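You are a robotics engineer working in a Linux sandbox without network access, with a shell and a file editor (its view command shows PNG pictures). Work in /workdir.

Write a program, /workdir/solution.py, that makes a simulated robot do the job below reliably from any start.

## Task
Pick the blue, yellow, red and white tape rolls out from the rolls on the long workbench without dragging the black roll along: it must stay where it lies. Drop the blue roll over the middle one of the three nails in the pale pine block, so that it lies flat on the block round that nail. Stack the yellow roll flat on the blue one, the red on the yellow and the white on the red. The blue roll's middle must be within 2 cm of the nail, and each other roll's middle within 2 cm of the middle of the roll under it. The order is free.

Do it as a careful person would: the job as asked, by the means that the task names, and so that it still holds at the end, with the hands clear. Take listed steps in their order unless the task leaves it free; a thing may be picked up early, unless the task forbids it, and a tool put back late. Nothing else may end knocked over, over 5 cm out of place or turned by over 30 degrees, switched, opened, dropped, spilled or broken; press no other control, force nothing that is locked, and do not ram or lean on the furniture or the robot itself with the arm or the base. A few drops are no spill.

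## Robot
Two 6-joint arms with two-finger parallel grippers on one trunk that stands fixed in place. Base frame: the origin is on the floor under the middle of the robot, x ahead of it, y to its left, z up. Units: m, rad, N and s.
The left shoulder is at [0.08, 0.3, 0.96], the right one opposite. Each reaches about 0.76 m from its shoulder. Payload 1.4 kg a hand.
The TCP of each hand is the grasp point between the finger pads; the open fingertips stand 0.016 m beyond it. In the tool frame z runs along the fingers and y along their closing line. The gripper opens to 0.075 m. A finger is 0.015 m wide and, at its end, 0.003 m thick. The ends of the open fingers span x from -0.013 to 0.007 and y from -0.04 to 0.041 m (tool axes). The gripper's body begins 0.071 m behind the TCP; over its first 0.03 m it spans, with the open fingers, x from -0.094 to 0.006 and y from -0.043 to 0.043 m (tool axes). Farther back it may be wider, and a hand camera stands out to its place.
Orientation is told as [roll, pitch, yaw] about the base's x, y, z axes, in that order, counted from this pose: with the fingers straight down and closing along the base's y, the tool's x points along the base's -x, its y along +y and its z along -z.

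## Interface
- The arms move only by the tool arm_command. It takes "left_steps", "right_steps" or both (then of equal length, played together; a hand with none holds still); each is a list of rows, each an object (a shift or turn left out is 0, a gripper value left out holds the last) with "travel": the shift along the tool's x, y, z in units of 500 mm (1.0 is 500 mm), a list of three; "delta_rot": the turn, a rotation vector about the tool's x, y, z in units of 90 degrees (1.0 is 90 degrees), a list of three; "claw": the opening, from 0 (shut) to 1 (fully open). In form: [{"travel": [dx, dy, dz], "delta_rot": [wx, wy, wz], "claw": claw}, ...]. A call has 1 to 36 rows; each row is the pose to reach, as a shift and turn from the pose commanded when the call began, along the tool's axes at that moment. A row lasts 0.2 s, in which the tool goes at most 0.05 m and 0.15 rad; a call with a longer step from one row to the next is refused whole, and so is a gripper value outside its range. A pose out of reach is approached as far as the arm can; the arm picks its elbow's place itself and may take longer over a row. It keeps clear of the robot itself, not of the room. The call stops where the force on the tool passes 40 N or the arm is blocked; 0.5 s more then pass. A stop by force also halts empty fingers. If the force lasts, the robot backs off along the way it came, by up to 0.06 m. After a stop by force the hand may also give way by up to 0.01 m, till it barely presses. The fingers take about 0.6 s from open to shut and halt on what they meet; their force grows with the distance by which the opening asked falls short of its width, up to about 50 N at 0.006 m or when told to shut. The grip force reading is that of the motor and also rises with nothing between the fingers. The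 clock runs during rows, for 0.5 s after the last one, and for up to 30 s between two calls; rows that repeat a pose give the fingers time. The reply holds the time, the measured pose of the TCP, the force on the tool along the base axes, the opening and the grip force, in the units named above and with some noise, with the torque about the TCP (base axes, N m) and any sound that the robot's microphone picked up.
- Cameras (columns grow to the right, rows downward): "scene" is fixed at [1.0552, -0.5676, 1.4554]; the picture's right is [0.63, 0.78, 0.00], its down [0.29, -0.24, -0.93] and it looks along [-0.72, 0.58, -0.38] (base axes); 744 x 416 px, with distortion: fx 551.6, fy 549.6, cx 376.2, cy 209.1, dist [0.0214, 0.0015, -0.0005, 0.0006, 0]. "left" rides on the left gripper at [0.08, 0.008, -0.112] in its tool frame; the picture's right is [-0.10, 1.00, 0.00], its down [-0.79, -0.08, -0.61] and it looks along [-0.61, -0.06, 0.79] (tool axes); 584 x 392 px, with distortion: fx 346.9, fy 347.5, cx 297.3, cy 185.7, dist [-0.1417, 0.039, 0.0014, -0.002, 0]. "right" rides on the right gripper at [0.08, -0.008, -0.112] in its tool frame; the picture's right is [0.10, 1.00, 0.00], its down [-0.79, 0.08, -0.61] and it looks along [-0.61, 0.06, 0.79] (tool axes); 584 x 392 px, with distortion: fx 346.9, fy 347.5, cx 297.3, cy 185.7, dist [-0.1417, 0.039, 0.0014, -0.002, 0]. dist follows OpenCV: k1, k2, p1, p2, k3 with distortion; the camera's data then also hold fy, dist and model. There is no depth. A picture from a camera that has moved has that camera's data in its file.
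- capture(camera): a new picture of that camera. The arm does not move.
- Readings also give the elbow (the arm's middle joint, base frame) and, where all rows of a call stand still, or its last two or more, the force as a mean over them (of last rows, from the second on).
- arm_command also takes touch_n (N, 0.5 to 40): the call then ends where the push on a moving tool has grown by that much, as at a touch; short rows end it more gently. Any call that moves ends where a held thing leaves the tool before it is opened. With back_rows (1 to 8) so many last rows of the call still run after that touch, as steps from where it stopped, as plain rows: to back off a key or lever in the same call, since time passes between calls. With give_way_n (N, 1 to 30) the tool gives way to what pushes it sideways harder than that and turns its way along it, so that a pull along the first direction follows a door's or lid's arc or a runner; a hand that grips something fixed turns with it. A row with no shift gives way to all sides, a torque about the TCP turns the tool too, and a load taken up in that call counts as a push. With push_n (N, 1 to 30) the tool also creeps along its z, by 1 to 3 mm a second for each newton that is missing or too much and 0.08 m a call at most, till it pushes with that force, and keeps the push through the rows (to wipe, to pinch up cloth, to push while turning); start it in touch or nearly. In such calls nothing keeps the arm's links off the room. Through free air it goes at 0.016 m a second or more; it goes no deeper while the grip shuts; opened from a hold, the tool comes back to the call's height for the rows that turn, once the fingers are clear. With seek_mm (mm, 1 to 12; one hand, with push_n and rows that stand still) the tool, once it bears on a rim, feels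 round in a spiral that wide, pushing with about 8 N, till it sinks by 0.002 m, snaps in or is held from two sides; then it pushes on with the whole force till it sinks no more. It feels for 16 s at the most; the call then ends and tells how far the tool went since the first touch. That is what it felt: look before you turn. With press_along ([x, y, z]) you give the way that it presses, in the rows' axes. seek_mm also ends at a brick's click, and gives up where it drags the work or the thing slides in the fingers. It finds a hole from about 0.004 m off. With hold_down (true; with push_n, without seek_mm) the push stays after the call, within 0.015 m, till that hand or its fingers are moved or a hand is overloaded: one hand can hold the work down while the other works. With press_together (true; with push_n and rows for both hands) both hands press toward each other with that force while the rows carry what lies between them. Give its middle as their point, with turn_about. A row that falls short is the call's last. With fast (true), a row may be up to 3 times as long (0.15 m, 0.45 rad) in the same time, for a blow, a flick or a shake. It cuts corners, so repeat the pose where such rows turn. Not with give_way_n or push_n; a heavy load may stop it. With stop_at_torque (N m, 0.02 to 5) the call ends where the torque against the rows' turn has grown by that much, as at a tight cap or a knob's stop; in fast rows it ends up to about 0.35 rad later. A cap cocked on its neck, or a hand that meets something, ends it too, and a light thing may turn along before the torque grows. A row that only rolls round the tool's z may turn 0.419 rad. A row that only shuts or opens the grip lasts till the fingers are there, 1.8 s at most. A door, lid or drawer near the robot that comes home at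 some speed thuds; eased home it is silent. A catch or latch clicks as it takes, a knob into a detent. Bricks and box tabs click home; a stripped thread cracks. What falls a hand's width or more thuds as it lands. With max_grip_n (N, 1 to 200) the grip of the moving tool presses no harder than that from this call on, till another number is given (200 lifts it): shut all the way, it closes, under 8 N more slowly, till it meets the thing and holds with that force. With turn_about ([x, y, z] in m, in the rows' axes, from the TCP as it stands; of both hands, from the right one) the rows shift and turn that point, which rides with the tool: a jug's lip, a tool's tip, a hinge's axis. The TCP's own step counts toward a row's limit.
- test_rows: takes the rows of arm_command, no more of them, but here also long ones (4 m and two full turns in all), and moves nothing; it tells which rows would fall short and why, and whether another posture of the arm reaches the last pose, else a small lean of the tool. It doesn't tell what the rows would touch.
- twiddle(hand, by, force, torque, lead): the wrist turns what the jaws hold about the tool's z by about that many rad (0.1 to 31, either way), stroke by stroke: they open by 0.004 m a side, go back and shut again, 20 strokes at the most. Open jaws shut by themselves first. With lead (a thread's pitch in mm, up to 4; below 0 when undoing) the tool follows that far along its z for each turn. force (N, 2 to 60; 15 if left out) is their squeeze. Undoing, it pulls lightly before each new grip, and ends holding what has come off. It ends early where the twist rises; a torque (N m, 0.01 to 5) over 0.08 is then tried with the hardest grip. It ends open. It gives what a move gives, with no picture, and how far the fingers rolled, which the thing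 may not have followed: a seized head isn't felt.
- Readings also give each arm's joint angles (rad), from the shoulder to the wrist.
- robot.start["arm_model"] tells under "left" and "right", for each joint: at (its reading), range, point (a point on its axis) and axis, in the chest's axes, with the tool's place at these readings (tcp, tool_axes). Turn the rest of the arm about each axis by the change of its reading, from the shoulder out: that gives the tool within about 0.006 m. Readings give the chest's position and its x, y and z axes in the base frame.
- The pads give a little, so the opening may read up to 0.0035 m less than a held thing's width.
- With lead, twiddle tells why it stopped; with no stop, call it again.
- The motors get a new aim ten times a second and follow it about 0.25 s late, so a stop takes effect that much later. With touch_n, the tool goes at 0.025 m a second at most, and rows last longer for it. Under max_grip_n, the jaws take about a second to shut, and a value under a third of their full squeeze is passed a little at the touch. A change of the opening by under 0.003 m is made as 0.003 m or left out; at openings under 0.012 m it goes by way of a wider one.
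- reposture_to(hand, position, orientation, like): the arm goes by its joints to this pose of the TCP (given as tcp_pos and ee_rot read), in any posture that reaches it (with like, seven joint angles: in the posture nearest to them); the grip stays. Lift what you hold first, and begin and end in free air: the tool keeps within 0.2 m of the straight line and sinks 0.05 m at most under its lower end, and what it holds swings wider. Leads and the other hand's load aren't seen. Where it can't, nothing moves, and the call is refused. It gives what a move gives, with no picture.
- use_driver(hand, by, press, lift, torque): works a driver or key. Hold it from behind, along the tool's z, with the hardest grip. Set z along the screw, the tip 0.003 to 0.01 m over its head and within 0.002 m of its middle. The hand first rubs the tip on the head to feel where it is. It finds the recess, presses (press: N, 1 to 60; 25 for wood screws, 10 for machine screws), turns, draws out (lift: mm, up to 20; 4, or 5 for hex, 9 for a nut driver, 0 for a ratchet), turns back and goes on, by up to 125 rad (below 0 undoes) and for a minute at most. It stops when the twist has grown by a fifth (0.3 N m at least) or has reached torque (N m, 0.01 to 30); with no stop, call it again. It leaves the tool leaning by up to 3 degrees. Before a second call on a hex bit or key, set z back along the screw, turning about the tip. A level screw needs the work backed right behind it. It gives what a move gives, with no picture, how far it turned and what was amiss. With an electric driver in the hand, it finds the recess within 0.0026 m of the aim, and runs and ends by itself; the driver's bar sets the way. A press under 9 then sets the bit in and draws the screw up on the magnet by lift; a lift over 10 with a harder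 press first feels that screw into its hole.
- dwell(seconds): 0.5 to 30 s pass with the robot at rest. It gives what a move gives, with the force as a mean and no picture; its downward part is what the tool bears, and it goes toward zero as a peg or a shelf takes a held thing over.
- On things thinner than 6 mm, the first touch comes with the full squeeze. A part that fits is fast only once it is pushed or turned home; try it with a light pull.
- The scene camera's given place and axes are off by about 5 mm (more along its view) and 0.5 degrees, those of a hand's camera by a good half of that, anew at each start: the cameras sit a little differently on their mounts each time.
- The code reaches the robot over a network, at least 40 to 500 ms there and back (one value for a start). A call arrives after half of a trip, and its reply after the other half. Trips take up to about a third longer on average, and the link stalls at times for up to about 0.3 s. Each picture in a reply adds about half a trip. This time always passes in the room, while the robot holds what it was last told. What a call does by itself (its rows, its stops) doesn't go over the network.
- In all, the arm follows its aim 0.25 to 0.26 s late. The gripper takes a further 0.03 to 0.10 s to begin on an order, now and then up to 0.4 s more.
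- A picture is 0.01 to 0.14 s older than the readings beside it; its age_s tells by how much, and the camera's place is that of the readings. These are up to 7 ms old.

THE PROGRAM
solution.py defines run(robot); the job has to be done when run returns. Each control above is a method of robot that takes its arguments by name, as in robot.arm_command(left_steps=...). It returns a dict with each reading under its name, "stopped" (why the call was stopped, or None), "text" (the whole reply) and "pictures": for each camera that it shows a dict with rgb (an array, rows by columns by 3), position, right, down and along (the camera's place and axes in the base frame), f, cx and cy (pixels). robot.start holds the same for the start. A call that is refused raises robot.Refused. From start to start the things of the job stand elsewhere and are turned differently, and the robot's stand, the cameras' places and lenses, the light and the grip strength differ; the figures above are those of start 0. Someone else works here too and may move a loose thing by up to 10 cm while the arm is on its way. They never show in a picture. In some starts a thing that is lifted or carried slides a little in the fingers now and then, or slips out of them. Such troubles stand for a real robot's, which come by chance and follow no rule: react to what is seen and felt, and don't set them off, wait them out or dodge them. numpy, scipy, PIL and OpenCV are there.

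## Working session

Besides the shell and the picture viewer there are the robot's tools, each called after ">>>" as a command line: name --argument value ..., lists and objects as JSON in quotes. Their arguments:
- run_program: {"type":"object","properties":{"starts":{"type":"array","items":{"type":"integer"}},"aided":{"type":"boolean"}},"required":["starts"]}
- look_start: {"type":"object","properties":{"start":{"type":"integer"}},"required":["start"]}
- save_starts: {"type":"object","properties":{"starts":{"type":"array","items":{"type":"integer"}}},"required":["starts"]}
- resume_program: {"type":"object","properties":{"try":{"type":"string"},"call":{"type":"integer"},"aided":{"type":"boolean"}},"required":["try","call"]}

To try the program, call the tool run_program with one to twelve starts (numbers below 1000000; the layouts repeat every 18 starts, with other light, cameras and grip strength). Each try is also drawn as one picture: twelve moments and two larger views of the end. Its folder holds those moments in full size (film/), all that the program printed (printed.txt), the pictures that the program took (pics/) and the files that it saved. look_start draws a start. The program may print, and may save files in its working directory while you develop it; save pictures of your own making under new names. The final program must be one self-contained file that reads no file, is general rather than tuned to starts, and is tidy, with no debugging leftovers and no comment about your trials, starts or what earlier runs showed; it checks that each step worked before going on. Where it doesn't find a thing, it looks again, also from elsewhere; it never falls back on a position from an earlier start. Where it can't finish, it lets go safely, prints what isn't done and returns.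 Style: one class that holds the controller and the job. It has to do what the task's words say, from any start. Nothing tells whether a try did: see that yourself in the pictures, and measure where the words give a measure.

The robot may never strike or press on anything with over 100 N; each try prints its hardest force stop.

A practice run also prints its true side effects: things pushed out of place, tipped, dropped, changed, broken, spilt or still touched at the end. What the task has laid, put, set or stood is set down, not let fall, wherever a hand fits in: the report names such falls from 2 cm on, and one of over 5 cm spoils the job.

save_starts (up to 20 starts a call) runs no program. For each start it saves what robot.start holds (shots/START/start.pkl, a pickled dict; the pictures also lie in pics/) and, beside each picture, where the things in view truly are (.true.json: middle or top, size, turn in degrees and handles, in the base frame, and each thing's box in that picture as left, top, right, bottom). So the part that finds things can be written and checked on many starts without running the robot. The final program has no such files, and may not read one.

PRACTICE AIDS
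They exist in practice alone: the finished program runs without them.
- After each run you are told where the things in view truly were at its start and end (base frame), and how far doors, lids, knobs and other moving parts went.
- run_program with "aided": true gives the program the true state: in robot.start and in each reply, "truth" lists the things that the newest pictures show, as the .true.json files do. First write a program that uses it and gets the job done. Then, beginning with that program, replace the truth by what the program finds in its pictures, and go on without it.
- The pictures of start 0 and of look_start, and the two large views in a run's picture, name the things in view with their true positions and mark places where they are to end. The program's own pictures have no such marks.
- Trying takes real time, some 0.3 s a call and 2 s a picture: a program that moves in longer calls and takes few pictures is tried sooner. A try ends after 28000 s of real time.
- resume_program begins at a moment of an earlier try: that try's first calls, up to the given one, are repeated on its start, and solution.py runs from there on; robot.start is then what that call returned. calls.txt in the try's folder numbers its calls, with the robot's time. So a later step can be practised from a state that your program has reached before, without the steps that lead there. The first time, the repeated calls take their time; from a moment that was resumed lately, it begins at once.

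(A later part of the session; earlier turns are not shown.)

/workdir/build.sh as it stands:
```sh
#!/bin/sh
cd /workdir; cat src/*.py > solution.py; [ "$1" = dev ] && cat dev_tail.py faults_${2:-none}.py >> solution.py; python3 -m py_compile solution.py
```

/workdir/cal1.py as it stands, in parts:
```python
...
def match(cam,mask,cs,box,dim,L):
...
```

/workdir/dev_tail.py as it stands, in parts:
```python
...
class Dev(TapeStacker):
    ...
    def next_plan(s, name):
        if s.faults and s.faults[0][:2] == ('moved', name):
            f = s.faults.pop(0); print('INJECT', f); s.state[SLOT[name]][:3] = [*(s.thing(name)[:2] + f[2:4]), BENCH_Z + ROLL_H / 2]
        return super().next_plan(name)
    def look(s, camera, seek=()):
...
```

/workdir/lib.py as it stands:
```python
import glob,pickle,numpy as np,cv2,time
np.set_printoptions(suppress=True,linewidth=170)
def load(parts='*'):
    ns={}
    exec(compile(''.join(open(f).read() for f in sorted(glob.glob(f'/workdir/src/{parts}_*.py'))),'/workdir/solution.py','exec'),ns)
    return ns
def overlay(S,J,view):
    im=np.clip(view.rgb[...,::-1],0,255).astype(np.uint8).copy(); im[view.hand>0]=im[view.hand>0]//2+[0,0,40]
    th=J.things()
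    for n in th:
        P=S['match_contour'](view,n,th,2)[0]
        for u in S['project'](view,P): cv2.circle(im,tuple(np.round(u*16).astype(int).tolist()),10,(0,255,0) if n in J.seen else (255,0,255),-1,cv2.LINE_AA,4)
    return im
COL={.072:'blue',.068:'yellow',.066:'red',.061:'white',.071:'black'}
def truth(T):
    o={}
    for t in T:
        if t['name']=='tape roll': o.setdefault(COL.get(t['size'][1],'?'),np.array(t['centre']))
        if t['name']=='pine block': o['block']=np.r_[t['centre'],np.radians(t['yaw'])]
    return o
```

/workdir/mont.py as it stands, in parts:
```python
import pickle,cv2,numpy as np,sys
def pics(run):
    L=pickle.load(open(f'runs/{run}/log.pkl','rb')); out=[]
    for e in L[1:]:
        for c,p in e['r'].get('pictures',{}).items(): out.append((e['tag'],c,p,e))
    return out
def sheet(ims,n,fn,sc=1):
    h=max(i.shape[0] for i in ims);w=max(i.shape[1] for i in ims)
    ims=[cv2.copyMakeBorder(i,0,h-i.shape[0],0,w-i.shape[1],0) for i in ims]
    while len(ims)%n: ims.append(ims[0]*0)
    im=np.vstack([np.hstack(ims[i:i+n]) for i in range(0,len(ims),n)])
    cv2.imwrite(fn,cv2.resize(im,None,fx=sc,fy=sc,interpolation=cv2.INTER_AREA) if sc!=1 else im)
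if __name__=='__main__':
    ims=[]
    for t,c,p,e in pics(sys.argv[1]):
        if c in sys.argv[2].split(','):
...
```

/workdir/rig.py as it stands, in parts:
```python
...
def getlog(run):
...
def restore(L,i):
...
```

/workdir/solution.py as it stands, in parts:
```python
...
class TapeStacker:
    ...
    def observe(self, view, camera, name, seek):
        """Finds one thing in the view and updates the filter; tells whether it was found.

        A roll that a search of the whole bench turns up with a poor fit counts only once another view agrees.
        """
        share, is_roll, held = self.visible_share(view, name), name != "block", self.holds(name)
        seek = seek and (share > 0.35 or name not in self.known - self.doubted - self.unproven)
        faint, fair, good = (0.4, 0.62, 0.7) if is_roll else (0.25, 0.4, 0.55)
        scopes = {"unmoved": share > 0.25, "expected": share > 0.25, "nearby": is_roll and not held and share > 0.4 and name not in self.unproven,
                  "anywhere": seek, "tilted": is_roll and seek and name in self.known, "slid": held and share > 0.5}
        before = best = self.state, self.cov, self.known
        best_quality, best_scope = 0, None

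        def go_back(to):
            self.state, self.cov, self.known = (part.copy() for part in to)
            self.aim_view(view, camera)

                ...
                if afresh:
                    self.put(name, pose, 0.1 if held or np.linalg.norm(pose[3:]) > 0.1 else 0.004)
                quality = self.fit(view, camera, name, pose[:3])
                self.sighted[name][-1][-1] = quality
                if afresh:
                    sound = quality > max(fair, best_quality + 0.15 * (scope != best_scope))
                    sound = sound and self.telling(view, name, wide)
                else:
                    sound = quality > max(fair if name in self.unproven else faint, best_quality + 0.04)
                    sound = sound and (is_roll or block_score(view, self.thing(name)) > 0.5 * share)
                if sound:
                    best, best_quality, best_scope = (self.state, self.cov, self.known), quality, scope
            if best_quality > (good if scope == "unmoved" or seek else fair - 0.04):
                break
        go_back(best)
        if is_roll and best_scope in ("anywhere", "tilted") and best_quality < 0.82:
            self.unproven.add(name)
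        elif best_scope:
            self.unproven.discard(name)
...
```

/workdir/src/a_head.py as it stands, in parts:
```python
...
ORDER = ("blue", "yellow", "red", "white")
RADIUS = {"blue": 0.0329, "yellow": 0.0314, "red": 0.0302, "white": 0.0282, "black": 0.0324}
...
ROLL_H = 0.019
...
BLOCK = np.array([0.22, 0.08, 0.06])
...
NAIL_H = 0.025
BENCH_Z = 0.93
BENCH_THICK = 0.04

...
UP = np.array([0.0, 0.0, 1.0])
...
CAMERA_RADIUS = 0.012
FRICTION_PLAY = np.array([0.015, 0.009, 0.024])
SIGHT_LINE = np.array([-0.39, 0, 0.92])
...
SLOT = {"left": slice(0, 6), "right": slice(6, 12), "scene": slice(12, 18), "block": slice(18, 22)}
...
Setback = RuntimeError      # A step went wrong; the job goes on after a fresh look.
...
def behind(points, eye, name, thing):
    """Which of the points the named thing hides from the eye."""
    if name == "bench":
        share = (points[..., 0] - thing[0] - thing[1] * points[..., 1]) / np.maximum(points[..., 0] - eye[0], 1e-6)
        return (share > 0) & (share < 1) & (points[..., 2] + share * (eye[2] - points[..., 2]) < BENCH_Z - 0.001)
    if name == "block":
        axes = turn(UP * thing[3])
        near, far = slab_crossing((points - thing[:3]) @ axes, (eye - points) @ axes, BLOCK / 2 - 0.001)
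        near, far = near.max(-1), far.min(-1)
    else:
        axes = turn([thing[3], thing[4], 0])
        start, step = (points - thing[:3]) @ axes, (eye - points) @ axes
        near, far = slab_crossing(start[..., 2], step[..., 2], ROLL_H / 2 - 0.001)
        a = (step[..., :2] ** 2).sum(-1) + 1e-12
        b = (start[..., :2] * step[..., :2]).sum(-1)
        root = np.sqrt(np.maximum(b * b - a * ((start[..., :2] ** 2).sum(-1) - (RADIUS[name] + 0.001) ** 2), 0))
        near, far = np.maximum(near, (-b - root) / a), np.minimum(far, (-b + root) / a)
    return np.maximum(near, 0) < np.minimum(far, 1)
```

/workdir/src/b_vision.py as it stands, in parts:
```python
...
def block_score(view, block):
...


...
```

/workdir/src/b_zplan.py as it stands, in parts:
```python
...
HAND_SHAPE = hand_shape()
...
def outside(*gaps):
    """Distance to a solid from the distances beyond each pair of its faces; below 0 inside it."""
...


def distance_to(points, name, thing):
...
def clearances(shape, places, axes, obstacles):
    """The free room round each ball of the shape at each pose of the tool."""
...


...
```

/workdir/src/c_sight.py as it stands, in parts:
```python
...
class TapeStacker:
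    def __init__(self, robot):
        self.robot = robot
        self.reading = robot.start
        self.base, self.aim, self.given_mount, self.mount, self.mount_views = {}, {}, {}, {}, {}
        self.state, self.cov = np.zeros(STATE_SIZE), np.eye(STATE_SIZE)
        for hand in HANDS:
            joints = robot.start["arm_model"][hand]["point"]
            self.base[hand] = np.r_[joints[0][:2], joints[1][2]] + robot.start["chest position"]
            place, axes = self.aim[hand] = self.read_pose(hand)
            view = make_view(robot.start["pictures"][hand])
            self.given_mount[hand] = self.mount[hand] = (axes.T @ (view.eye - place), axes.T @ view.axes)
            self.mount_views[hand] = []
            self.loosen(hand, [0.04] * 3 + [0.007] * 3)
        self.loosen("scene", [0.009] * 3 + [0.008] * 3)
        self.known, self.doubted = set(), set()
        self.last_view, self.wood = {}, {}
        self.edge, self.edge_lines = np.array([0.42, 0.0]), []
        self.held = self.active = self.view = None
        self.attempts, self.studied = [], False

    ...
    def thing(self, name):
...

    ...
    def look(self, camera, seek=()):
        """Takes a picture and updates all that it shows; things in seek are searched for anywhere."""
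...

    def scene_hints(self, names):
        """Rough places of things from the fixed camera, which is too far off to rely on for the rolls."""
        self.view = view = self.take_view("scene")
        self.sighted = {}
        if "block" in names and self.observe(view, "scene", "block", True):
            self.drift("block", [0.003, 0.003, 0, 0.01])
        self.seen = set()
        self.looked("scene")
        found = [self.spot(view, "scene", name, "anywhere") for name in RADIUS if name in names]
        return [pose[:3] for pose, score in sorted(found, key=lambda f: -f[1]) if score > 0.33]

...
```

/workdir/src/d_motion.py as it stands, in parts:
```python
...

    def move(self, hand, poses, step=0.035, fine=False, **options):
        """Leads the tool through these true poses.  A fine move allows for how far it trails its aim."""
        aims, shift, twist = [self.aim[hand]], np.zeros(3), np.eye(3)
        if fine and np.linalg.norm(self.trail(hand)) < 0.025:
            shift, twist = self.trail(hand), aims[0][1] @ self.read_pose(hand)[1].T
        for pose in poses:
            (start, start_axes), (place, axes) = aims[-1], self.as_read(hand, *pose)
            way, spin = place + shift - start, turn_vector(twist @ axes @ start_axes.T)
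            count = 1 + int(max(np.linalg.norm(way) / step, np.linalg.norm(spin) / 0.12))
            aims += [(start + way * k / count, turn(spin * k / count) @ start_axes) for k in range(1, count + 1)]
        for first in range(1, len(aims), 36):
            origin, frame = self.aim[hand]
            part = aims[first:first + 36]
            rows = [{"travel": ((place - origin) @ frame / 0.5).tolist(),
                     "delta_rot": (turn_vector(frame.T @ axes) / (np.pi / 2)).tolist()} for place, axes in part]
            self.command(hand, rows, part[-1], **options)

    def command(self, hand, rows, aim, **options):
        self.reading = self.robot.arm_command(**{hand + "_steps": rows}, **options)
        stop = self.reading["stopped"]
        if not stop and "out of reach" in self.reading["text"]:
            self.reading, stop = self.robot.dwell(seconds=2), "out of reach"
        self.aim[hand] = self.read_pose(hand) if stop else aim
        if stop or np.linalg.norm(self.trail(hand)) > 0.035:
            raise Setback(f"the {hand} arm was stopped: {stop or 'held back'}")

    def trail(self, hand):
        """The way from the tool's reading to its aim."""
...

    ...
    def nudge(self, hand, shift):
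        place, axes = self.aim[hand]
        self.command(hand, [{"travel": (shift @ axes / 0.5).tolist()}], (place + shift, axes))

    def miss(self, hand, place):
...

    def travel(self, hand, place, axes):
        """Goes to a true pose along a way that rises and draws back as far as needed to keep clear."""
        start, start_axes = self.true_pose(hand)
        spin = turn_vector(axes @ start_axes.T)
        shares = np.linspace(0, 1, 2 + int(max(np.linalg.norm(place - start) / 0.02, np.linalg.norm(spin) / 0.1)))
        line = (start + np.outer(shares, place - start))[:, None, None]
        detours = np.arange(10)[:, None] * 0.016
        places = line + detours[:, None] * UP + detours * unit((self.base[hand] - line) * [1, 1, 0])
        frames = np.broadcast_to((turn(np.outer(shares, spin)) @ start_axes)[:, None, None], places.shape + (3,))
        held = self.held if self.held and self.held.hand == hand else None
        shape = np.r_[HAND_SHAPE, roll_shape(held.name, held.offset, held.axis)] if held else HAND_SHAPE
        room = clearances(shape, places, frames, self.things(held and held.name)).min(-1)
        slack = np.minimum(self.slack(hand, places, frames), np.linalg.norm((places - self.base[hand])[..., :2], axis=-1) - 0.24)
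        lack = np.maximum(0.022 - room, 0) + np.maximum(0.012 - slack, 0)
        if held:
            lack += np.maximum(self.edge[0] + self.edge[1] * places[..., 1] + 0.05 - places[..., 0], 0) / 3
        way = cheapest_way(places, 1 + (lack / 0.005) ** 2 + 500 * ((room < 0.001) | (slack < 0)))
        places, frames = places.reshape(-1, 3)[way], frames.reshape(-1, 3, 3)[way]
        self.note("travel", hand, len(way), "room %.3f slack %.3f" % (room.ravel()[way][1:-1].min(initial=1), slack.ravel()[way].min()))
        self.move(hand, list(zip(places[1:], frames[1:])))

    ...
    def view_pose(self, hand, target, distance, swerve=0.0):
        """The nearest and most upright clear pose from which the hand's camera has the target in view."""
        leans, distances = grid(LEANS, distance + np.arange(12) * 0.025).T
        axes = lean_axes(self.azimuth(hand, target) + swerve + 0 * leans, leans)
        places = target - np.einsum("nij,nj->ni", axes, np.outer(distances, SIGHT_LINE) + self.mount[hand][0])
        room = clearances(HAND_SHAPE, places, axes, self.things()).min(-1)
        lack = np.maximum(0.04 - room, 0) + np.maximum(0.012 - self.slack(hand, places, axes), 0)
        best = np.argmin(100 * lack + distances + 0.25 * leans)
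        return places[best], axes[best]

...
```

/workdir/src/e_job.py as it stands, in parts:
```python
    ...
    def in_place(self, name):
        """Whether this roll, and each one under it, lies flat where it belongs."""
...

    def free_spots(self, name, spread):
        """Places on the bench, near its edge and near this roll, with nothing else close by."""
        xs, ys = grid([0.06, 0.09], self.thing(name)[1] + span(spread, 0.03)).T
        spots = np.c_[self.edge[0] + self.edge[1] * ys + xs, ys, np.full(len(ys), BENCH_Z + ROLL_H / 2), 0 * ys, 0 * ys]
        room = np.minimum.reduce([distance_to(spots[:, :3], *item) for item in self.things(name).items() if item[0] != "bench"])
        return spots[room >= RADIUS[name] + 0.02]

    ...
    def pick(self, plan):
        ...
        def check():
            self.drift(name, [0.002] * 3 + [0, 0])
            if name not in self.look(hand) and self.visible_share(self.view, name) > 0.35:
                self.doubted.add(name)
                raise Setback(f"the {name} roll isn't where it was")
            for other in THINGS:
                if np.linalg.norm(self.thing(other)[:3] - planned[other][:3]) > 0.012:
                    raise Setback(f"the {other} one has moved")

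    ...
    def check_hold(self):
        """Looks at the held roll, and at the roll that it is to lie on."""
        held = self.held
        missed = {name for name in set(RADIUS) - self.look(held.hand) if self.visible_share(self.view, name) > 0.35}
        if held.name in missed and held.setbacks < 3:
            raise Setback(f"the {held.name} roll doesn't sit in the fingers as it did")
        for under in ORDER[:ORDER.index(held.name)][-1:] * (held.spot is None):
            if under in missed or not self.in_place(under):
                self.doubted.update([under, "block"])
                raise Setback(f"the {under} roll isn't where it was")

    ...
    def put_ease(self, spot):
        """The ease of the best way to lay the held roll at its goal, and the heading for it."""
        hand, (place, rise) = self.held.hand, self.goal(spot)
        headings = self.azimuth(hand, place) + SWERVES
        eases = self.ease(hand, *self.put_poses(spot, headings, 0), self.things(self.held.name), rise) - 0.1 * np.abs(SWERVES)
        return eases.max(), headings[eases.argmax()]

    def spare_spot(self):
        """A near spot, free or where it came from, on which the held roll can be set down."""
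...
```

```bash
cd /workdir && sed -n '20,112p' runs/021_start504/notes.txt | cut -c1-190; python3 show.py 021_start504 17-36 0.8
```

```text
[10]    err blo[1 2 0] blu[3 3 1] yel[3 3 1] red[3 3 0] whi[2 3 1] bla[3 3 1] cam [-1.1 -0.2 -0.9] [0. 8. 3.]
[10] edge [0.462 0.01 ] 0.91
[10] travel right 7 room 0.052 slack 0.017
[11]   cmd r 6 t22 lag [-2.  -3.1  2.9] F [-8. -7. -6.] op 0.075 0.1 tcp [0.4727 0.0198 1.0514] 
[12] look r blu:u100/100/89 whi:u100/68/81 red:u100/52/97 yel:u100/50/92 bla:u100/41/83
[12]    err blo[1 1 0] blu[3 2 1] yel[3 1 1] red[3 2 1] whi[2 2 1] bla[3 2 1] cam [-1.1 -0.4 -1. ] [1. 7. 2.]
[12] edge [0.458 0.02 ] 0.54
[12] plan yellow right [53. 37.] [ 0.51434383 -0.18853891  0.9395     -0.         -0.        ] 0.98 0.14
[12] travel right 4 room 0.028 slack 0.017
[13]   cmd r 3 t24 lag [ 0.3  0.5 -3.9] F [9. 7. 3.] op 0.075 0.1 tcp [0.4977 0.0356 1.0212] 
[14] scene 0.84 1.22 [ 1. -3. -3. 10.] [  4. -11.  -8.  10.]
[15] look r yel:u100/100/51,e83/100/51,n82/100/43 blu!:u100/70/4,n-25/70/0 whi:u100/53/80 red:u100/50/97
[15]    err blo[1 3 0] blu[-14  55 -38] yel[3 3 1] red[3 3 1] whi[2 3 1] bla[3 4 1] cam [-1.2 -0.1 -1.1] [-1.  9.  2.]
[16]   cmd r 3 t27 lag [-3.5 -1.7  1.5] F [-7. -4. -3.] op 0.075 0.0 tcp [0.5137 0.05   1.0107] 
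[17] look r yel:u100/100/51,e83/100/42,n84/100/42 blu!:u100/69/4,n-25/69/0 whi:u100/49/81 red:u100/49/97
[17]    err blo[2 3 0] blu[-12  56 -37] yel[5 4 1] red[4 4 1] whi[3 4 1] bla[4 4 1] cam [-1.2 -0.1 -1.2] [ 1. 10.  2.]
[18]   cmd r 5 t29 lag [-4.1 -2.1  2.5] F [-7. -4. -2.] op 0.075 0.0 tcp [0.5365 0.0666 0.9889] 
[19] look r yel:u100/100/49,e82/100/49,n82/100/37 blu!:u100/67/5,n-3/67/0 whi:u100/62/68,e37/62/68 red:u100/48/94
[19]    err blo[2 4 0] blu[-13  56 -38] yel[5 5 1] red[4 5 1] whi[3 4 1] bla[4 5 1] cam [-1.2  0.  -1.3] [ 1. 10.  2.]
[20]   cmd r 6 t31 lag [0.5 0.3 5.9] F [-8. -5. -3.] op 0.075 0.1 tcp [0.561  0.0848 0.9724] 
[21]   cmd r 1 t32 lag [3.3 2.3 1.7] F [5. 4. 3.] op 0.075 0.1 tcp [0.5601 0.085  0.966 ] 
[22]   cmd r 1 t33 lag [ 2.9  2.3 -1.4] F [6. 4. 1.] op 0.075 0.1 tcp [0.5568 0.0828 0.9659] 
[23]   cmd r 1 t34 lag [ 3.   1.8 -4.5] F [-3. -1. -2.] op 0.075 0.0 tcp [0.5569 0.0823 0.9658] 
[24]   cmd r 1 t35 lag [ 2.   1.2 -7.1] F [-1. -1. -2.] op 0.075 0.0 tcp [0.5559 0.0817 0.9662] 
[25]   cmd r 1 t36 lag [ 1.   0.1 -9.5] F [ 5.  4. -1.] op 0.075 0.0 tcp [0.5549 0.0806 0.9666] 
[26] look r yel:u100/100/76 whi:u100/73/67,e63/73/66 blu!:u100/59/4 red:u100/40/86
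[26]    err blo[2 3 0] blu[-13  55 -38] yel[4 4 0] red[3 3 1] whi[3 3 1] bla[3 4 1] cam [-1.5  0.  -1.4] [ 0.  8. -0.]
[26] miss [0.9 2.  4. ]
[27]   cmd r 1 t37 lag [ 0.7 -0.3 -9.2] F [-2. -2. -2.] op 0.075 0.1 tcp [0.5533 0.079  0.9688] 
[28] look r yel:u100/100/58,e99/100/56,n99/100/55 whi:u100/70/75 blu!:u100/61/5 red:u100/44/85
[28]    err blo[3 2 0] blu[-12  55 -38] yel[5 3 0] red[4 3 1] whi[4 3 1] bla[4 3 1] cam [-1.6 -0.1 -1.4] [ 1.  8. -0.]
[28] miss [1.2 1.9 0.2]
[29]   cmd r 2 t40 lag [ 0.2 -0.5 -6.9] F [5. 4. 2.] op 0.0629 6.0 tcp [0.5542 0.0784 0.9714] 
[30]   cmd r 1 t40 lag [-0.7 -0.9 -6.9] F [-5. -4.  0.] op 0.0622 47.3 tcp [0.5533 0.078  0.9714] 
[31]   cmd r 4 t42 lag [-0.9 -1.3 -2.8] F [-5. -4. -2.] op 0.0622 46.9 tcp [0.5531 0.0776 0.9985] 
[32] look r yel:u100/100/12,e17/100/0,s100/100/87 blu!:u100/66/4 red:u100/46/94 whi:u100/31/88
[32]    err blo[3 2 0] blu[-16  58 -66] yel[4 3 1] red[4 3 1] whi[4 3 1] bla[5 3 1] cam [-1.5 -0.2 -1.4] [2. 7. 0.]
[32]    held [26.2  0.1 30.4] tilt [ 0.6 -0.2] true [   0.556    0.079    0.958 -180.       0.   ]
[32] put ease 1.00 [ 0.51434383 -0.18853891  0.9395     -0.         -0.        ]
[32] travel right 19 room 0.014 slack 0.017
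[33]   cmd r 18 t47 lag [-1.1  0.5  0.3] F [3. 1. 2.] op 0.0622 46.9 tcp [ 0.5055 -0.1899  1.0031] 
[34] scene 0.81 0.53 [  3. -14.  -4.   0.] [ -71.   70.    0. -470.]
[35] look r yel!:u100/100/2 blo:u100/66/37,e79/66/37
[35]    err blo[4 4 0] blu[ 30 334 -72] yel[ -45 -267    6] red[4 4 1] whi[4 4 1] bla[4 5 1] cam [-1.9 -0.1 -1.3] [1. 7. 3.]
[35]    held [26.2  0.1 30.4] tilt [0.  0.3] true [   0.556    0.079    0.958 -180.       0.   ]
[35] SETBACK the yellow roll doesn't sit in the fingers as it did
[36]   cmd r 2 t49 lag [-2.1  0.4 -1.3] F [1. 1. 1.] op 0.0622 46.9 tcp [ 0.5034 -0.1901  1.0044] 
[37]   cmd r 2 t50 lag [ -1.7  -0.4 -13.1] F [-3.  0. -5.] op 0.0622 46.6 tcp [ 0.4993 -0.192   1.0083] 
[37] put ease 1.00 [ 0.51434383 -0.18853891  0.9395     -0.         -0.        ]
[37] travel right 2 room 1.000 slack 0.151
[38]   cmd r 1 t51 lag [-1.5  0.5  2.6] F [ 3. -1.  2.] op 0.0622 47.3 tcp [ 0.5051 -0.1899  1.0054] 
[39] scene 0.82 0.58 [-4.  4. -5.  0.] [ -73.   73.    3. -480.]
[40] look r yel!:u100/100/2 blo:u100/67/39,e89/67/39
[40]    err blo[4 4 0] blu[ 28 336 -73] yel[ -43 -268    7] red[4 4 1] whi[4 4 1] bla[4 5 1] cam [-1.8 -0.  -1.3] [1. 6. 3.]
[40]    held [26.2  0.1 30.4] tilt [-0.1  0.3] true [   0.556    0.079    0.958 -180.       0.   ]
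[40] SETBACK the yellow roll doesn't sit in the fingers as it did
[41]   cmd r 2 t53 lag [-1.6 -0.1  1.8] F [-0. -1.  1.] op 0.0622 47.1 tcp [ 0.5049 -0.191   1.0048] 
[42]   cmd r 2 t54 lag [ -1.3  -0.9 -11.9] F [ 1.  0. -2.] op 0.0622 47.3 tcp [ 0.5006 -0.1928  1.0068] 
[42] put ease 1.00 [ 0.51434383 -0.18853891  0.9395     -0.         -0.        ]
[42] travel right 2 room 1.000 slack 0.150
[43]   cmd r 1 t55 lag [-0.2 -0.4  6. ] F [0. 1. 2.] op 0.0622 46.7 tcp [ 0.5063 -0.1908  1.0088] 
[44] scene 0.81 0.81 [ 0. -2. -0.  0.] [ 0. -2. -0.  0.]
[45] look r yel!:u100/100/3 blo:u100/69/42,e100/69/43
[45]    err blo[5 4 0] blu[ 28 336 -77] yel[ -41 -268   11] red[5 5 1] whi[4 5 1] bla[5 5 1] cam [-1.6 -0.  -1.3] [1. 6. 4.]
[45]    held [26.2  0.1 30.4] tilt [0.  0.1] true [   0.556    0.079    0.958 -180.       0.   ]
[45] SETBACK the yellow roll doesn't sit in the fingers as it did
[46]   cmd r 2 t58 lag [-0.3 -0.1  5.6] F [ 0. -0.  1.] op 0.0622 47.0 tcp [ 0.5069 -0.1905  1.0088] 
[47]   cmd r 2 t58 lag [ -2.6  -1.  -13.2] F [-1. -0. -3.] op 0.0622 47.2 tcp [ 0.5001 -0.1924  1.0057] 
[47] put ease 1.00 [ 0.51433553 -0.18881574  0.9395     -0.         -0.        ]
[47] travel right 2 room 1.000 slack 0.150
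[48]   cmd r 1 t60 lag [0.  0.2 4.2] F [ 1. -1.  2.] op 0.0622 46.6 tcp [ 0.5066 -0.1905  1.007 ] 
[49] scene 0.80 0.86 [-0. -3.  1.  0.] [-8. 18. -8. 25.]
[50] look r yel!:u100/100/2 blo:u100/67/42,e100/67/42
[50]    err blo[5 4 0] blu[ 28 336 -74] yel[ -42 -268    9] red[5 5 1] whi[4 5 1] bla[5 5 1] cam [-1.4  0.  -1.3] [1. 6. 4.]
[50]    held [26.2  0.1 30.4] tilt [-0.   0.3] true [   0.556    0.079    0.958 -180.       0.   ]
[51]   cmd r 4 t62 lag [-1.7 -0.2  3.2] F [-0.  1.  1.] op 0.0622 47.1 tcp [ 0.5048 -0.191   0.9848] 
[52] look r yel!:u100/100/2 blo:u100/63/33,e69/63/33
[52]    err blo[4 4 0] blu[ 29 336 -52] yel[ -44 -268  -14] red[5 5 1] whi[4 4 1] bla[5 5 1] cam [-1.4 -0.1 -1.2] [1. 6. 4.]
[52]    held [26.2  0.1 30.4] tilt [-0.   0.5] true [   0.556    0.079    0.958 -180.       0.   ]
[52] gap [ 1.9  0.5 -5.3]
[53]   cmd r 1 t64 lag [-1.5 -0.2  2.8] F [-0.  0.  2.] op 0.0622 46.6 tcp [ 0.5049 -0.1911  0.9787] 
[53] gap [1.7 0.5 0.1]
[54]   cmd r 2 t65 lag [-0.2  0.2  2.7] F [1. 0. 2.] op 0.075 0.2 tcp [ 0.5062 -0.1907  0.9786] 
[55]   cmd r 8 t67 lag [3.3 1.8 0.2] F [6. 1. 2.] op 0.075 0.1 tcp [ 0.4628 -0.2008  1.0194] 
[56] look r yel:u100/78/48 blo:u100/89/43,e106/89/43 whi:u100/44/58,e33/44/58,n38/44/72 bla!:u100/31/23,e4/31/0
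[56]    err blo[5 5 0] blu[ 28 336   0] yel[ -40 -268  -14] red[5 6 1] whi[4 5 1] bla[5 6 1] cam [-1.3  0.1 -1.3] [2. 7. 5.]
[56] travel right 9 room 0.071 slack 0.042
[57]   cmd r 8 t70 lag [-1.2  0.6 -0.1] F [-4.  2. -5.] op 0.075 0.1 tcp [ 0.3788 -0.2993  1.1101] 
[57] travel left 9 room 0.124 slack 0.038
[58]   cmd l 8 t72 lag [-2.2  2.   1.3] F [ 1. -0.  2.] op 0.075 0.1 tcp [0.4333 0.1785 1.0646] 
[59] look l blu!:u100/100/7,a60/100/56,a12/100/0,a-2/100/0,t60/100/54,t37/100/53 whi:u100/98/58,e57/98/58,n55/98/58 red:u100/73/50,e-6/73/0,n-4/73/0 yel!:u100/63/30 bla:u100/60/56,e62/60/56,
[59]    err blo[7 7 0] blu[ 29 338   0] yel[ -38 -266  -14] red[7 8 1] whi[6 8 1] bla[6 9 1] cam [-2.9  1.8 -0.6] [ 1. -3.  1.]
[59] travel left 8 room 0.127 slack 0.035
```

View /workdir/pics/m.png

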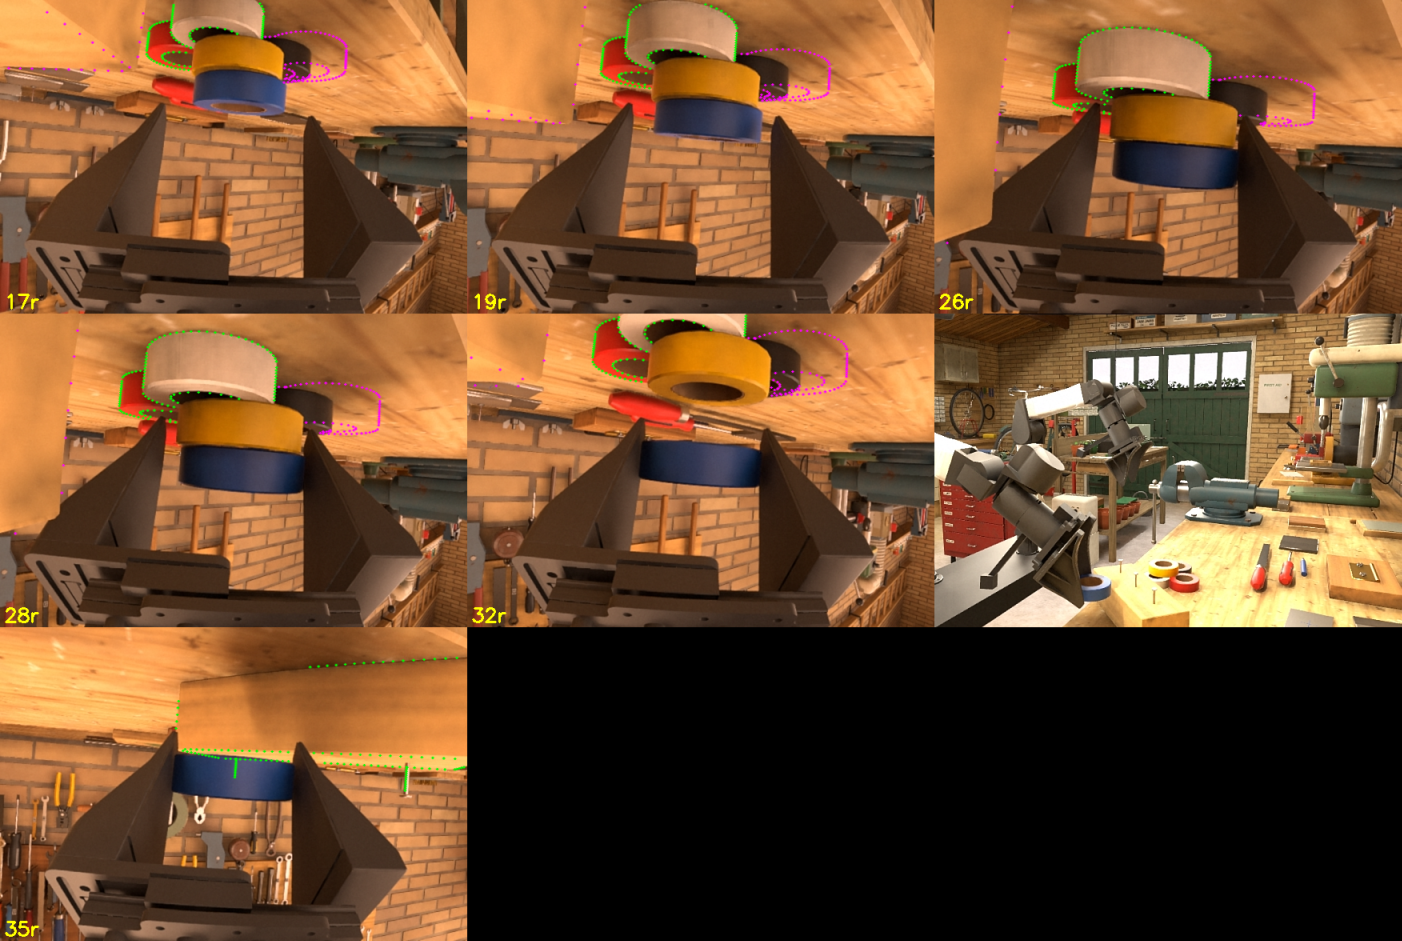

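```bash
cd /workdir && python3 - <<'E'
import glob,re,collections
c=collections.Counter()
for f in sorted(glob.glob('runs/01[0-6]*/notes.txt')):
    if '015' in f: continue
    for line in open(f):
        m=re.match(r'\[(\d+)\] look ([lr]) (.*)',line)
        if not m: continue
        for part in m.group(3).split():
            n,rest=part.split(':')
            if n.endswith('!') and rest[0]=='u' and int(rest.split('/')[1])>60: c[n,f[5:-10]]+=1
print([k+(v,) for k,v in c.items() if k[0]!='blo!']); print('block runs',sum(k[0]=='blo!' for k in c),len(glob.glob('runs/01[012346]*/notes.txt')))
E
python3 - <<'E'
p='/workdir/src/d_motion.py';s=open(p).read()
s=s.replace('''    def move(self, hand, poses, step=0.035, fine=False, **options):''','''    def move(self, hand, poses, step=0.035, fine=False):''')
s=s.replace('''            self.command(hand, rows, part[-1], **options)
''','''            self.command(hand, rows, part[-1])
        if (np.abs(self.trail(hand) - UP * USUAL_SAG) > USUAL_TRAIL).any():
            self.nudge(hand, -self.trail(hand))
            self.doubted |= self.known
            raise Setback(f"something holds the {hand} hand back")
''')
s=s.replace('''        if stop or np.linalg.norm(self.trail(hand)) > 0.035:
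            raise Setback(f"the {hand} arm was stopped: {stop or 'held back'}")
''','''        if stop:
            raise Setback(f"the {hand} arm was stopped: {stop}")
''')
s=s.replace('''        self.command(hand, [{"travel": (shift @ axes / 0.5).tolist()}], (place + shift, axes))
''','''        shares = np.linspace(0, 1, 2 + int(np.linalg.norm(shift) / 0.025))[1:]
        rows = [{"travel": (share * shift @ axes / 0.5).tolist()} for share in shares]
        self.command(hand, rows, (place + shift, axes))
''')
s=s.replace("self.things(held and held.name)","self.obstacles(held and held.name)")
s=s.replace("room = clearances(HAND_SHAPE, places, axes, self.things()).min(-1)","room = clearances(HAND_SHAPE, places, axes, self.obstacles()).min(-1)")
s=s.replace('''    def travel(self''','''    def obstacles(self, *without):
        """What a hand keeps clear of.  Unless it is bound for the stack, that is all the room a doubted block may take."""
        things = self.things(*without)
        if "block" in self.doubted & self.known and not (self.held and self.held.spot is None):
            tops = [things[name][2] + ROLL_H / 2 for name in ORDER if name in things and name not in self.doubted - {*ORDER}]
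            things["zone"] = np.r_[things["block"][:2], max(tops + [BENCH_Z + BLOCK[2] + NAIL_H])]
        return things

    def travel(self''')
s=s.replace('''            tops = [things[name][2] + ROLL_H / 2 for name in ORDER if name in things and name not in self.doubted - {*ORDER}]
            things["zone"] = np.r_[things["block"][:2], max(tops + [BENCH_Z + BLOCK[2] + NAIL_H])]
''','''            top = BENCH_Z + BLOCK[2] + max(NAIL_H, self.stacked * ROLL_H)
            things["zone"] = np.r_[things["block"][:2], top]
''')
open(p,'w').write(s)
p='/workdir/src/a_head.py';s=open(p).read()
s=s.replace('''FRICTION_PLAY =''','''USUAL_SAG, USUAL_TRAIL = 0.009, np.array([0.018, 0.018, 0.027])
FRICTION_PLAY =''')
s=s.replace('''BENCH_Z = 0.93
''','''BLOCK_RANGE = 0.1 + np.hypot(*BLOCK[:2]) / 2
BENCH_Z = 0.93
''')
open(p,'w').write(s)
p='/workdir/src/b_zplan.py';s=open(p).read()
s=s.replace('''    if name == "block":
        x, y, z =''','''    if name == "zone":
        return outside(np.linalg.norm(points[..., :2] - thing[:2], axis=-1) - BLOCK_RANGE, points[..., 2] - thing[2])
    if name == "block":
        x, y, z =''')
open(p,'w').write(s)
E
```

```text
[('whi!', '010_start3', 1), ('bla!', '011_start1', 7), ('whi!', '011_start1', 1), ('bla!', '011_start2', 5), ('whi!', '011_start2', 23), ('whi!', '011_start4', 2), ('bla!', '011_start4', 1), ('whi!', '011_start5', 11), ('bla!', '011_start6', 2), ('whi!', '011_start6', 1), ('whi!', '011_start7', 1), ('bla!', '014_start4016', 10), ('bla!', '014_start9010', 1), ('whi!', '016_start48', 4)]
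block runs 16 48
```

```bash
cd /workdir && python3 - <<'E'
p='/workdir/src/d_motion.py';s=open(p).read()
a=s.index('    def obstacles(');b=s.index('    def travel(')
s=s[:a]+'''    def obstacles(self, *without):
        """What a hand keeps clear of; for a block that has gone astray, that is all the room in which it may lie."""
        return self.things(*without) | {"zone": self.thing(name) for name in self.unproven & {"block"}}

'''+s[b:]
s=s.replace('''            self.doubted |= self.known
''','''            self.distrust_block()
''')
open(p,'w').write(s)
p='/workdir/src/b_zplan.py';s=open(p).read()
s=s.replace('''        return outside(np.linalg.norm(points[..., :2] - thing[:2], axis=-1) - BLOCK_RANGE, points[..., 2] - thing[2])
''','''        top = BENCH_Z + BLOCK[2] + len(ORDER) * ROLL_H
        return outside(np.linalg.norm(points[..., :2] - thing[:2], axis=-1) - BLOCK_RANGE, points[..., 2] - top)
''')
open(p,'w').write(s)
p='/workdir/src/c_sight.py';s=open(p).read()
s=s.replace('''    def scene_hints(''','''    def distrust_block(self):
        """Takes it that the block may have been moved, with the rolls on it."""
        self.doubted |= {"block", *filter(self.in_place, ORDER)}
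        self.unproven |= {"block"} & self.known

    def scene_hints(''')
s=s.replace('''                    sound = quality > max(fair if name in self.unproven else faint, best_quality + 0.04)
                    sound = sound and (is_roll or block_score(view, self.thing(name)) > 0.5 * share)
''','''                    sound = quality > max(fair if unproven else faint, best_quality + 0.04)
                    sound = sound and (is_roll or block_score(view, self.thing(name)) > (1 if unproven else share / 2))
''')
s=s.replace('''        seek = seek and (share > 0.35 or name not in self.known - self.doubted - self.unproven)
''','''        unproven = name in self.unproven
        seek = seek and (share > 0.35 or unproven or name not in self.known - self.doubted)
''')
s=s.replace("share > 0.4 and name not in self.unproven,","share > 0.4 and not unproven,")
open(p,'w').write(s)
p='/workdir/src/e_job.py';s=open(p).read()
s=s.replace('''                if np.linalg.norm(self.thing(other)[:3] - planned[other][:3]) > 0.012:
''','''                gone = other in self.doubted - {"block"} and len(self.attempts) < 3
                if gone or np.linalg.norm(self.thing(other)[:3] - planned[other][:3]) > 0.012:
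''')
s=s.replace('''                self.doubted.update([under, "block"])
''','''                self.doubted.add(under)
                self.distrust_block()
''')
s=s.replace('''        room = np.minimum.reduce([distance_to(spots[:, :3], *item) for item in self.things(name).items() if item[0] != "bench"])
        return spots[room >= RADIUS[name] + 0.02]''','''        rooms = [distance_to(spots[:, :3], *item) for item in self.obstacles(name).items() if item[0] != "bench"]
        return spots[np.min(rooms, 0) >= RADIUS[name] + 0.02]''')
s=s.replace("self.things(self.held.name), rise)","self.obstacles(self.held.name), rise)")
open(p,'w').write(s)
E
sed -n '/def recover/,/def step/p' src/e_job.py; sed -n '/def put_down/,/def let_go/p' src/e_job.py
```

```text
    def recover(self):
        """Brings the working hand into the clear after a setback, and decides where a held roll goes now."""
        hand, held = self.active, self.held
        if hand is None:
            return
        if held:
            held.setbacks += 1
            self.set_claw(hand, 0, 0)
        if held is None or self.reading[hand + "_opening"] < RADIUS[held.name]:
            self.let_go(hand)
            return
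        place, axes = self.true_pose(hand)
        self.move(hand, [(place + UP * 0.012 - 0.006 * axes[:, 2], axes)], 0.01, fine=True)
        needed = {"block", *ORDER[:ORDER.index(held.name)]}
        if held.spot is None and self.doubted & needed:
            self.travel(hand, place + UP * 0.02 - 0.05 * axes[:, 2], axes)
            self.look(hand, self.doubted & needed)
        if held.setbacks > 2 or (held.spot is None and (self.doubted & needed or not all(map(self.in_place, needed - {"block"})))):
            held.spot = self.spare_spot()

    # ------------------------------------------------------------------------------ the job

    def step(self):
    def put_down(self):
        held, hand = self.held, self.held.hand
        if self.put_ease(held.spot)[0] < 0.05:
            held.spot = self.spare_spot()
        ease, heading = self.put_ease(held.spot)
        rise = self.goal(held.spot)[1]
        self.note("put ease %.2f" % ease, held.spot)

        def pose(above):
            return self.put_poses(held.spot, heading, above)

        self.travel(hand, *pose(rise + 0.004))
        self.check_block()
        for _ in range(3):
            self.check_hold()
            if not self.settle(hand, *pose(rise), [0.004, 0.004, 0.009]):
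                break
        self.move(hand, [pose(0.007)], 0.006, fine=True)
        self.check_hold()
        self.settle(hand, *pose(0.007), [0.003, 0.003, 0.009])
        if self.touch_down(hand, pose(0)[0]) > 0.008 and held.setbacks < 3:
            raise Setback(f"the {held.name} roll doesn't come down on its place")
        self.attempts = []
        self.let_go(hand)

    def let_go(self, hand):
```

```bash
cd /workdir && python3 - <<'E'
p='/workdir/src/e_job.py';s=open(p).read()
a=s.index('        needed = {"block", *ORDER');b=s.index('    # ------------------------------------------------------------------------------ the job')
s=s[:a]+'''        under = ORDER[:ORDER.index(held.name)]
        stack_sound = not self.doubted & {"block", *under} and all(map(self.in_place, under))
        if held.setbacks > 2 or (held.spot is None and not stack_sound):
            held.spot = self.spare_spot()

'''+s[b:]
s=s.replace('''            if under in missed or not self.in_place(under):
                self.doubted.add(under)
''','''            if (under in missed and self.alarms < 2) or not self.in_place(under):
                self.alarms += 1
                self.doubted.add(under)
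''')
open(p,'w').write(s)
p='/workdir/src/c_sight.py';s=open(p).read()
s=s.replace("self.attempts, self.studied = [], False","self.attempts, self.alarms, self.studied = [], 0, False")
open(p,'w').write(s)
E
cat > t_sp.py <<'E'
from rig import *
for run,i in (('021_start523',55),('021_start541',105),('021_start509',157)):
    L=getlog(run);J,cam,seek,T=restore(L,i);J.look(cam,seek);J.distrust_block()
    sp=np.r_[J.free_spots(J.held.name,.45),[J.held.origin]];print(run,J.held.hand,J.thing('block'),J.doubted)
    print([(round(s[0],2),round(s[1],2),round(float(J.put_ease(s)[0]),2)) for s in sp].__repr__().replace('np.float64',''))
E
python3 t_sp.py
```

```text
021_start523 left [ 0.54746934 -0.07022168  0.95966024  0.04926876] {'block', 'blue'}
[((0.52), (-0.5), -11.12), ((0.52), (-0.47), -9.99), ((0.52), (-0.44), -8.87), ((0.52), (-0.41), -7.77), ((0.52), (-0.38), -6.69), ((0.52), (-0.35), -5.81), ((0.53), (0.31), 0.23), ((0.53), (0.34), 0.23), ((0.53), (0.37), 0.23), ((0.53), (0.4), 0.23), ((0.55), (-0.5), -11.79), ((0.55), (-0.47), -10.68), ((0.55), (-0.44), -9.58), ((0.55), (-0.41), -8.5), ((0.55), (-0.38), -7.44), ((0.55), (-0.35), -6.58), ((0.56), (0.34), 0.23), ((0.56), (0.37), 0.23), ((0.56), (0.4), 0.23), ((0.56), (0.18), 0.13)]
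021_start541 left [ 0.53890925 -0.03751395  0.95990823  0.04777065] {'block', 'blue'}
[((0.52), (-0.47), -9.59), ((0.52), (-0.44), -8.47), ((0.52), (-0.41), -7.36), ((0.52), (-0.38), -6.27), ((0.52), (-0.35), -5.2), ((0.52), (-0.32), -4.74), ((0.52), (0.31), 1.0), ((0.52), (0.34), 1.0), ((0.52), (0.37), 1.0), ((0.52), (0.4), 1.0), ((0.52), (0.43), 1.0), ((0.55), (-0.47), -10.29), ((0.55), (-0.44), -9.18), ((0.55), (-0.41), -8.09), ((0.55), (-0.38), -7.02), ((0.55), (-0.35), -5.96), ((0.55), (-0.32), -5.52), ((0.55), (0.34), 1.0), ((0.55), (0.37), 1.0), ((0.55), (0.4), 1.0), ((0.55), (0.43), 1.0), ((0.51), (0.08), -26.98)]
021_start509 right [ 0.59957683 -0.06847626  0.96009573 -1.45504398] {'yellow', 'block', 'blue'}
[((0.56), (-0.53), 1.0), ((0.56), (-0.5), 1.0), ((0.56), (-0.47), 1.0), ((0.56), (-0.44), 1.0), ((0.56), (-0.41), 1.0), ((0.56), (-0.38), 1.0), ((0.56), (-0.35), 0.98), ((0.57), (0.22), -2.01), ((0.57), (0.25), -2.69), ((0.57), (0.28), -3.65), ((0.57), (0.31), -4.64), ((0.58), (0.34), -5.66), ((0.58), (0.37), -6.7), ((0.59), (-0.53), 1.0), ((0.59), (-0.5), 1.0), ((0.59), (-0.47), 1.0), ((0.59), (-0.44), 1.0), ((0.59), (-0.41), 1.0), ((0.59), (-0.38), 1.0), ((0.59), (-0.35), 0.97), ((0.6), (0.25), -3.6), ((0.6), (0.28), -4.53), ((0.6), (0.31), -5.51), ((0.61), (0.34), -6.5), ((0.61), (0.37), -7.52), ((0.57), (0.06), -27.07)]
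```

```bash
cd /workdir && python3 - <<'E'
s=open('dev_tail.py').read()
s=s.replace("""            f = s.faults.pop(0); print('INJECT', f); s.state[SLOT[name]][:3] = [*(s.thing(name)[:2] + f[2:4]), BENCH_Z + ROLL_H / 2]
""","""            f = s.faults.pop(0); rng = np.random.default_rng(f[2])
            for _ in range(200):
                p = np.r_[s.thing(name)[:2] + rng.uniform(-.09, .09, 2), BENCH_Z + ROLL_H / 2]
                if s.edge[0] + .04 < p[0] < .65 and min(distance_to(p, *it) for it in s.things(name).items() if it[0] != 'bench') > RADIUS[name] + .01:
                    print('INJECT moved', name, np.round(p - s.thing(name)[:3], 3)); s.state[SLOT[name]][:3] = p; break
""")
open('dev_tail.py','w').write(s)
E
cat > faults_mix.py <<'E'
def FAULTS(rng):
    out = []
    for n in ORDER:
        k = rng.integers(4); a = rng.uniform(0, 7); r = rng.uniform(0.03, 0.1)
        if k == 0: out.append(('moved', n, int(rng.integers(1000))))
        if k >= 2: out.append(('block', n, float(round(r * np.cos(a) * .4, 3)), float(round(r * np.sin(a), 3))))
    return out
E
./build.sh dev mix
```

```text
(no output)
```

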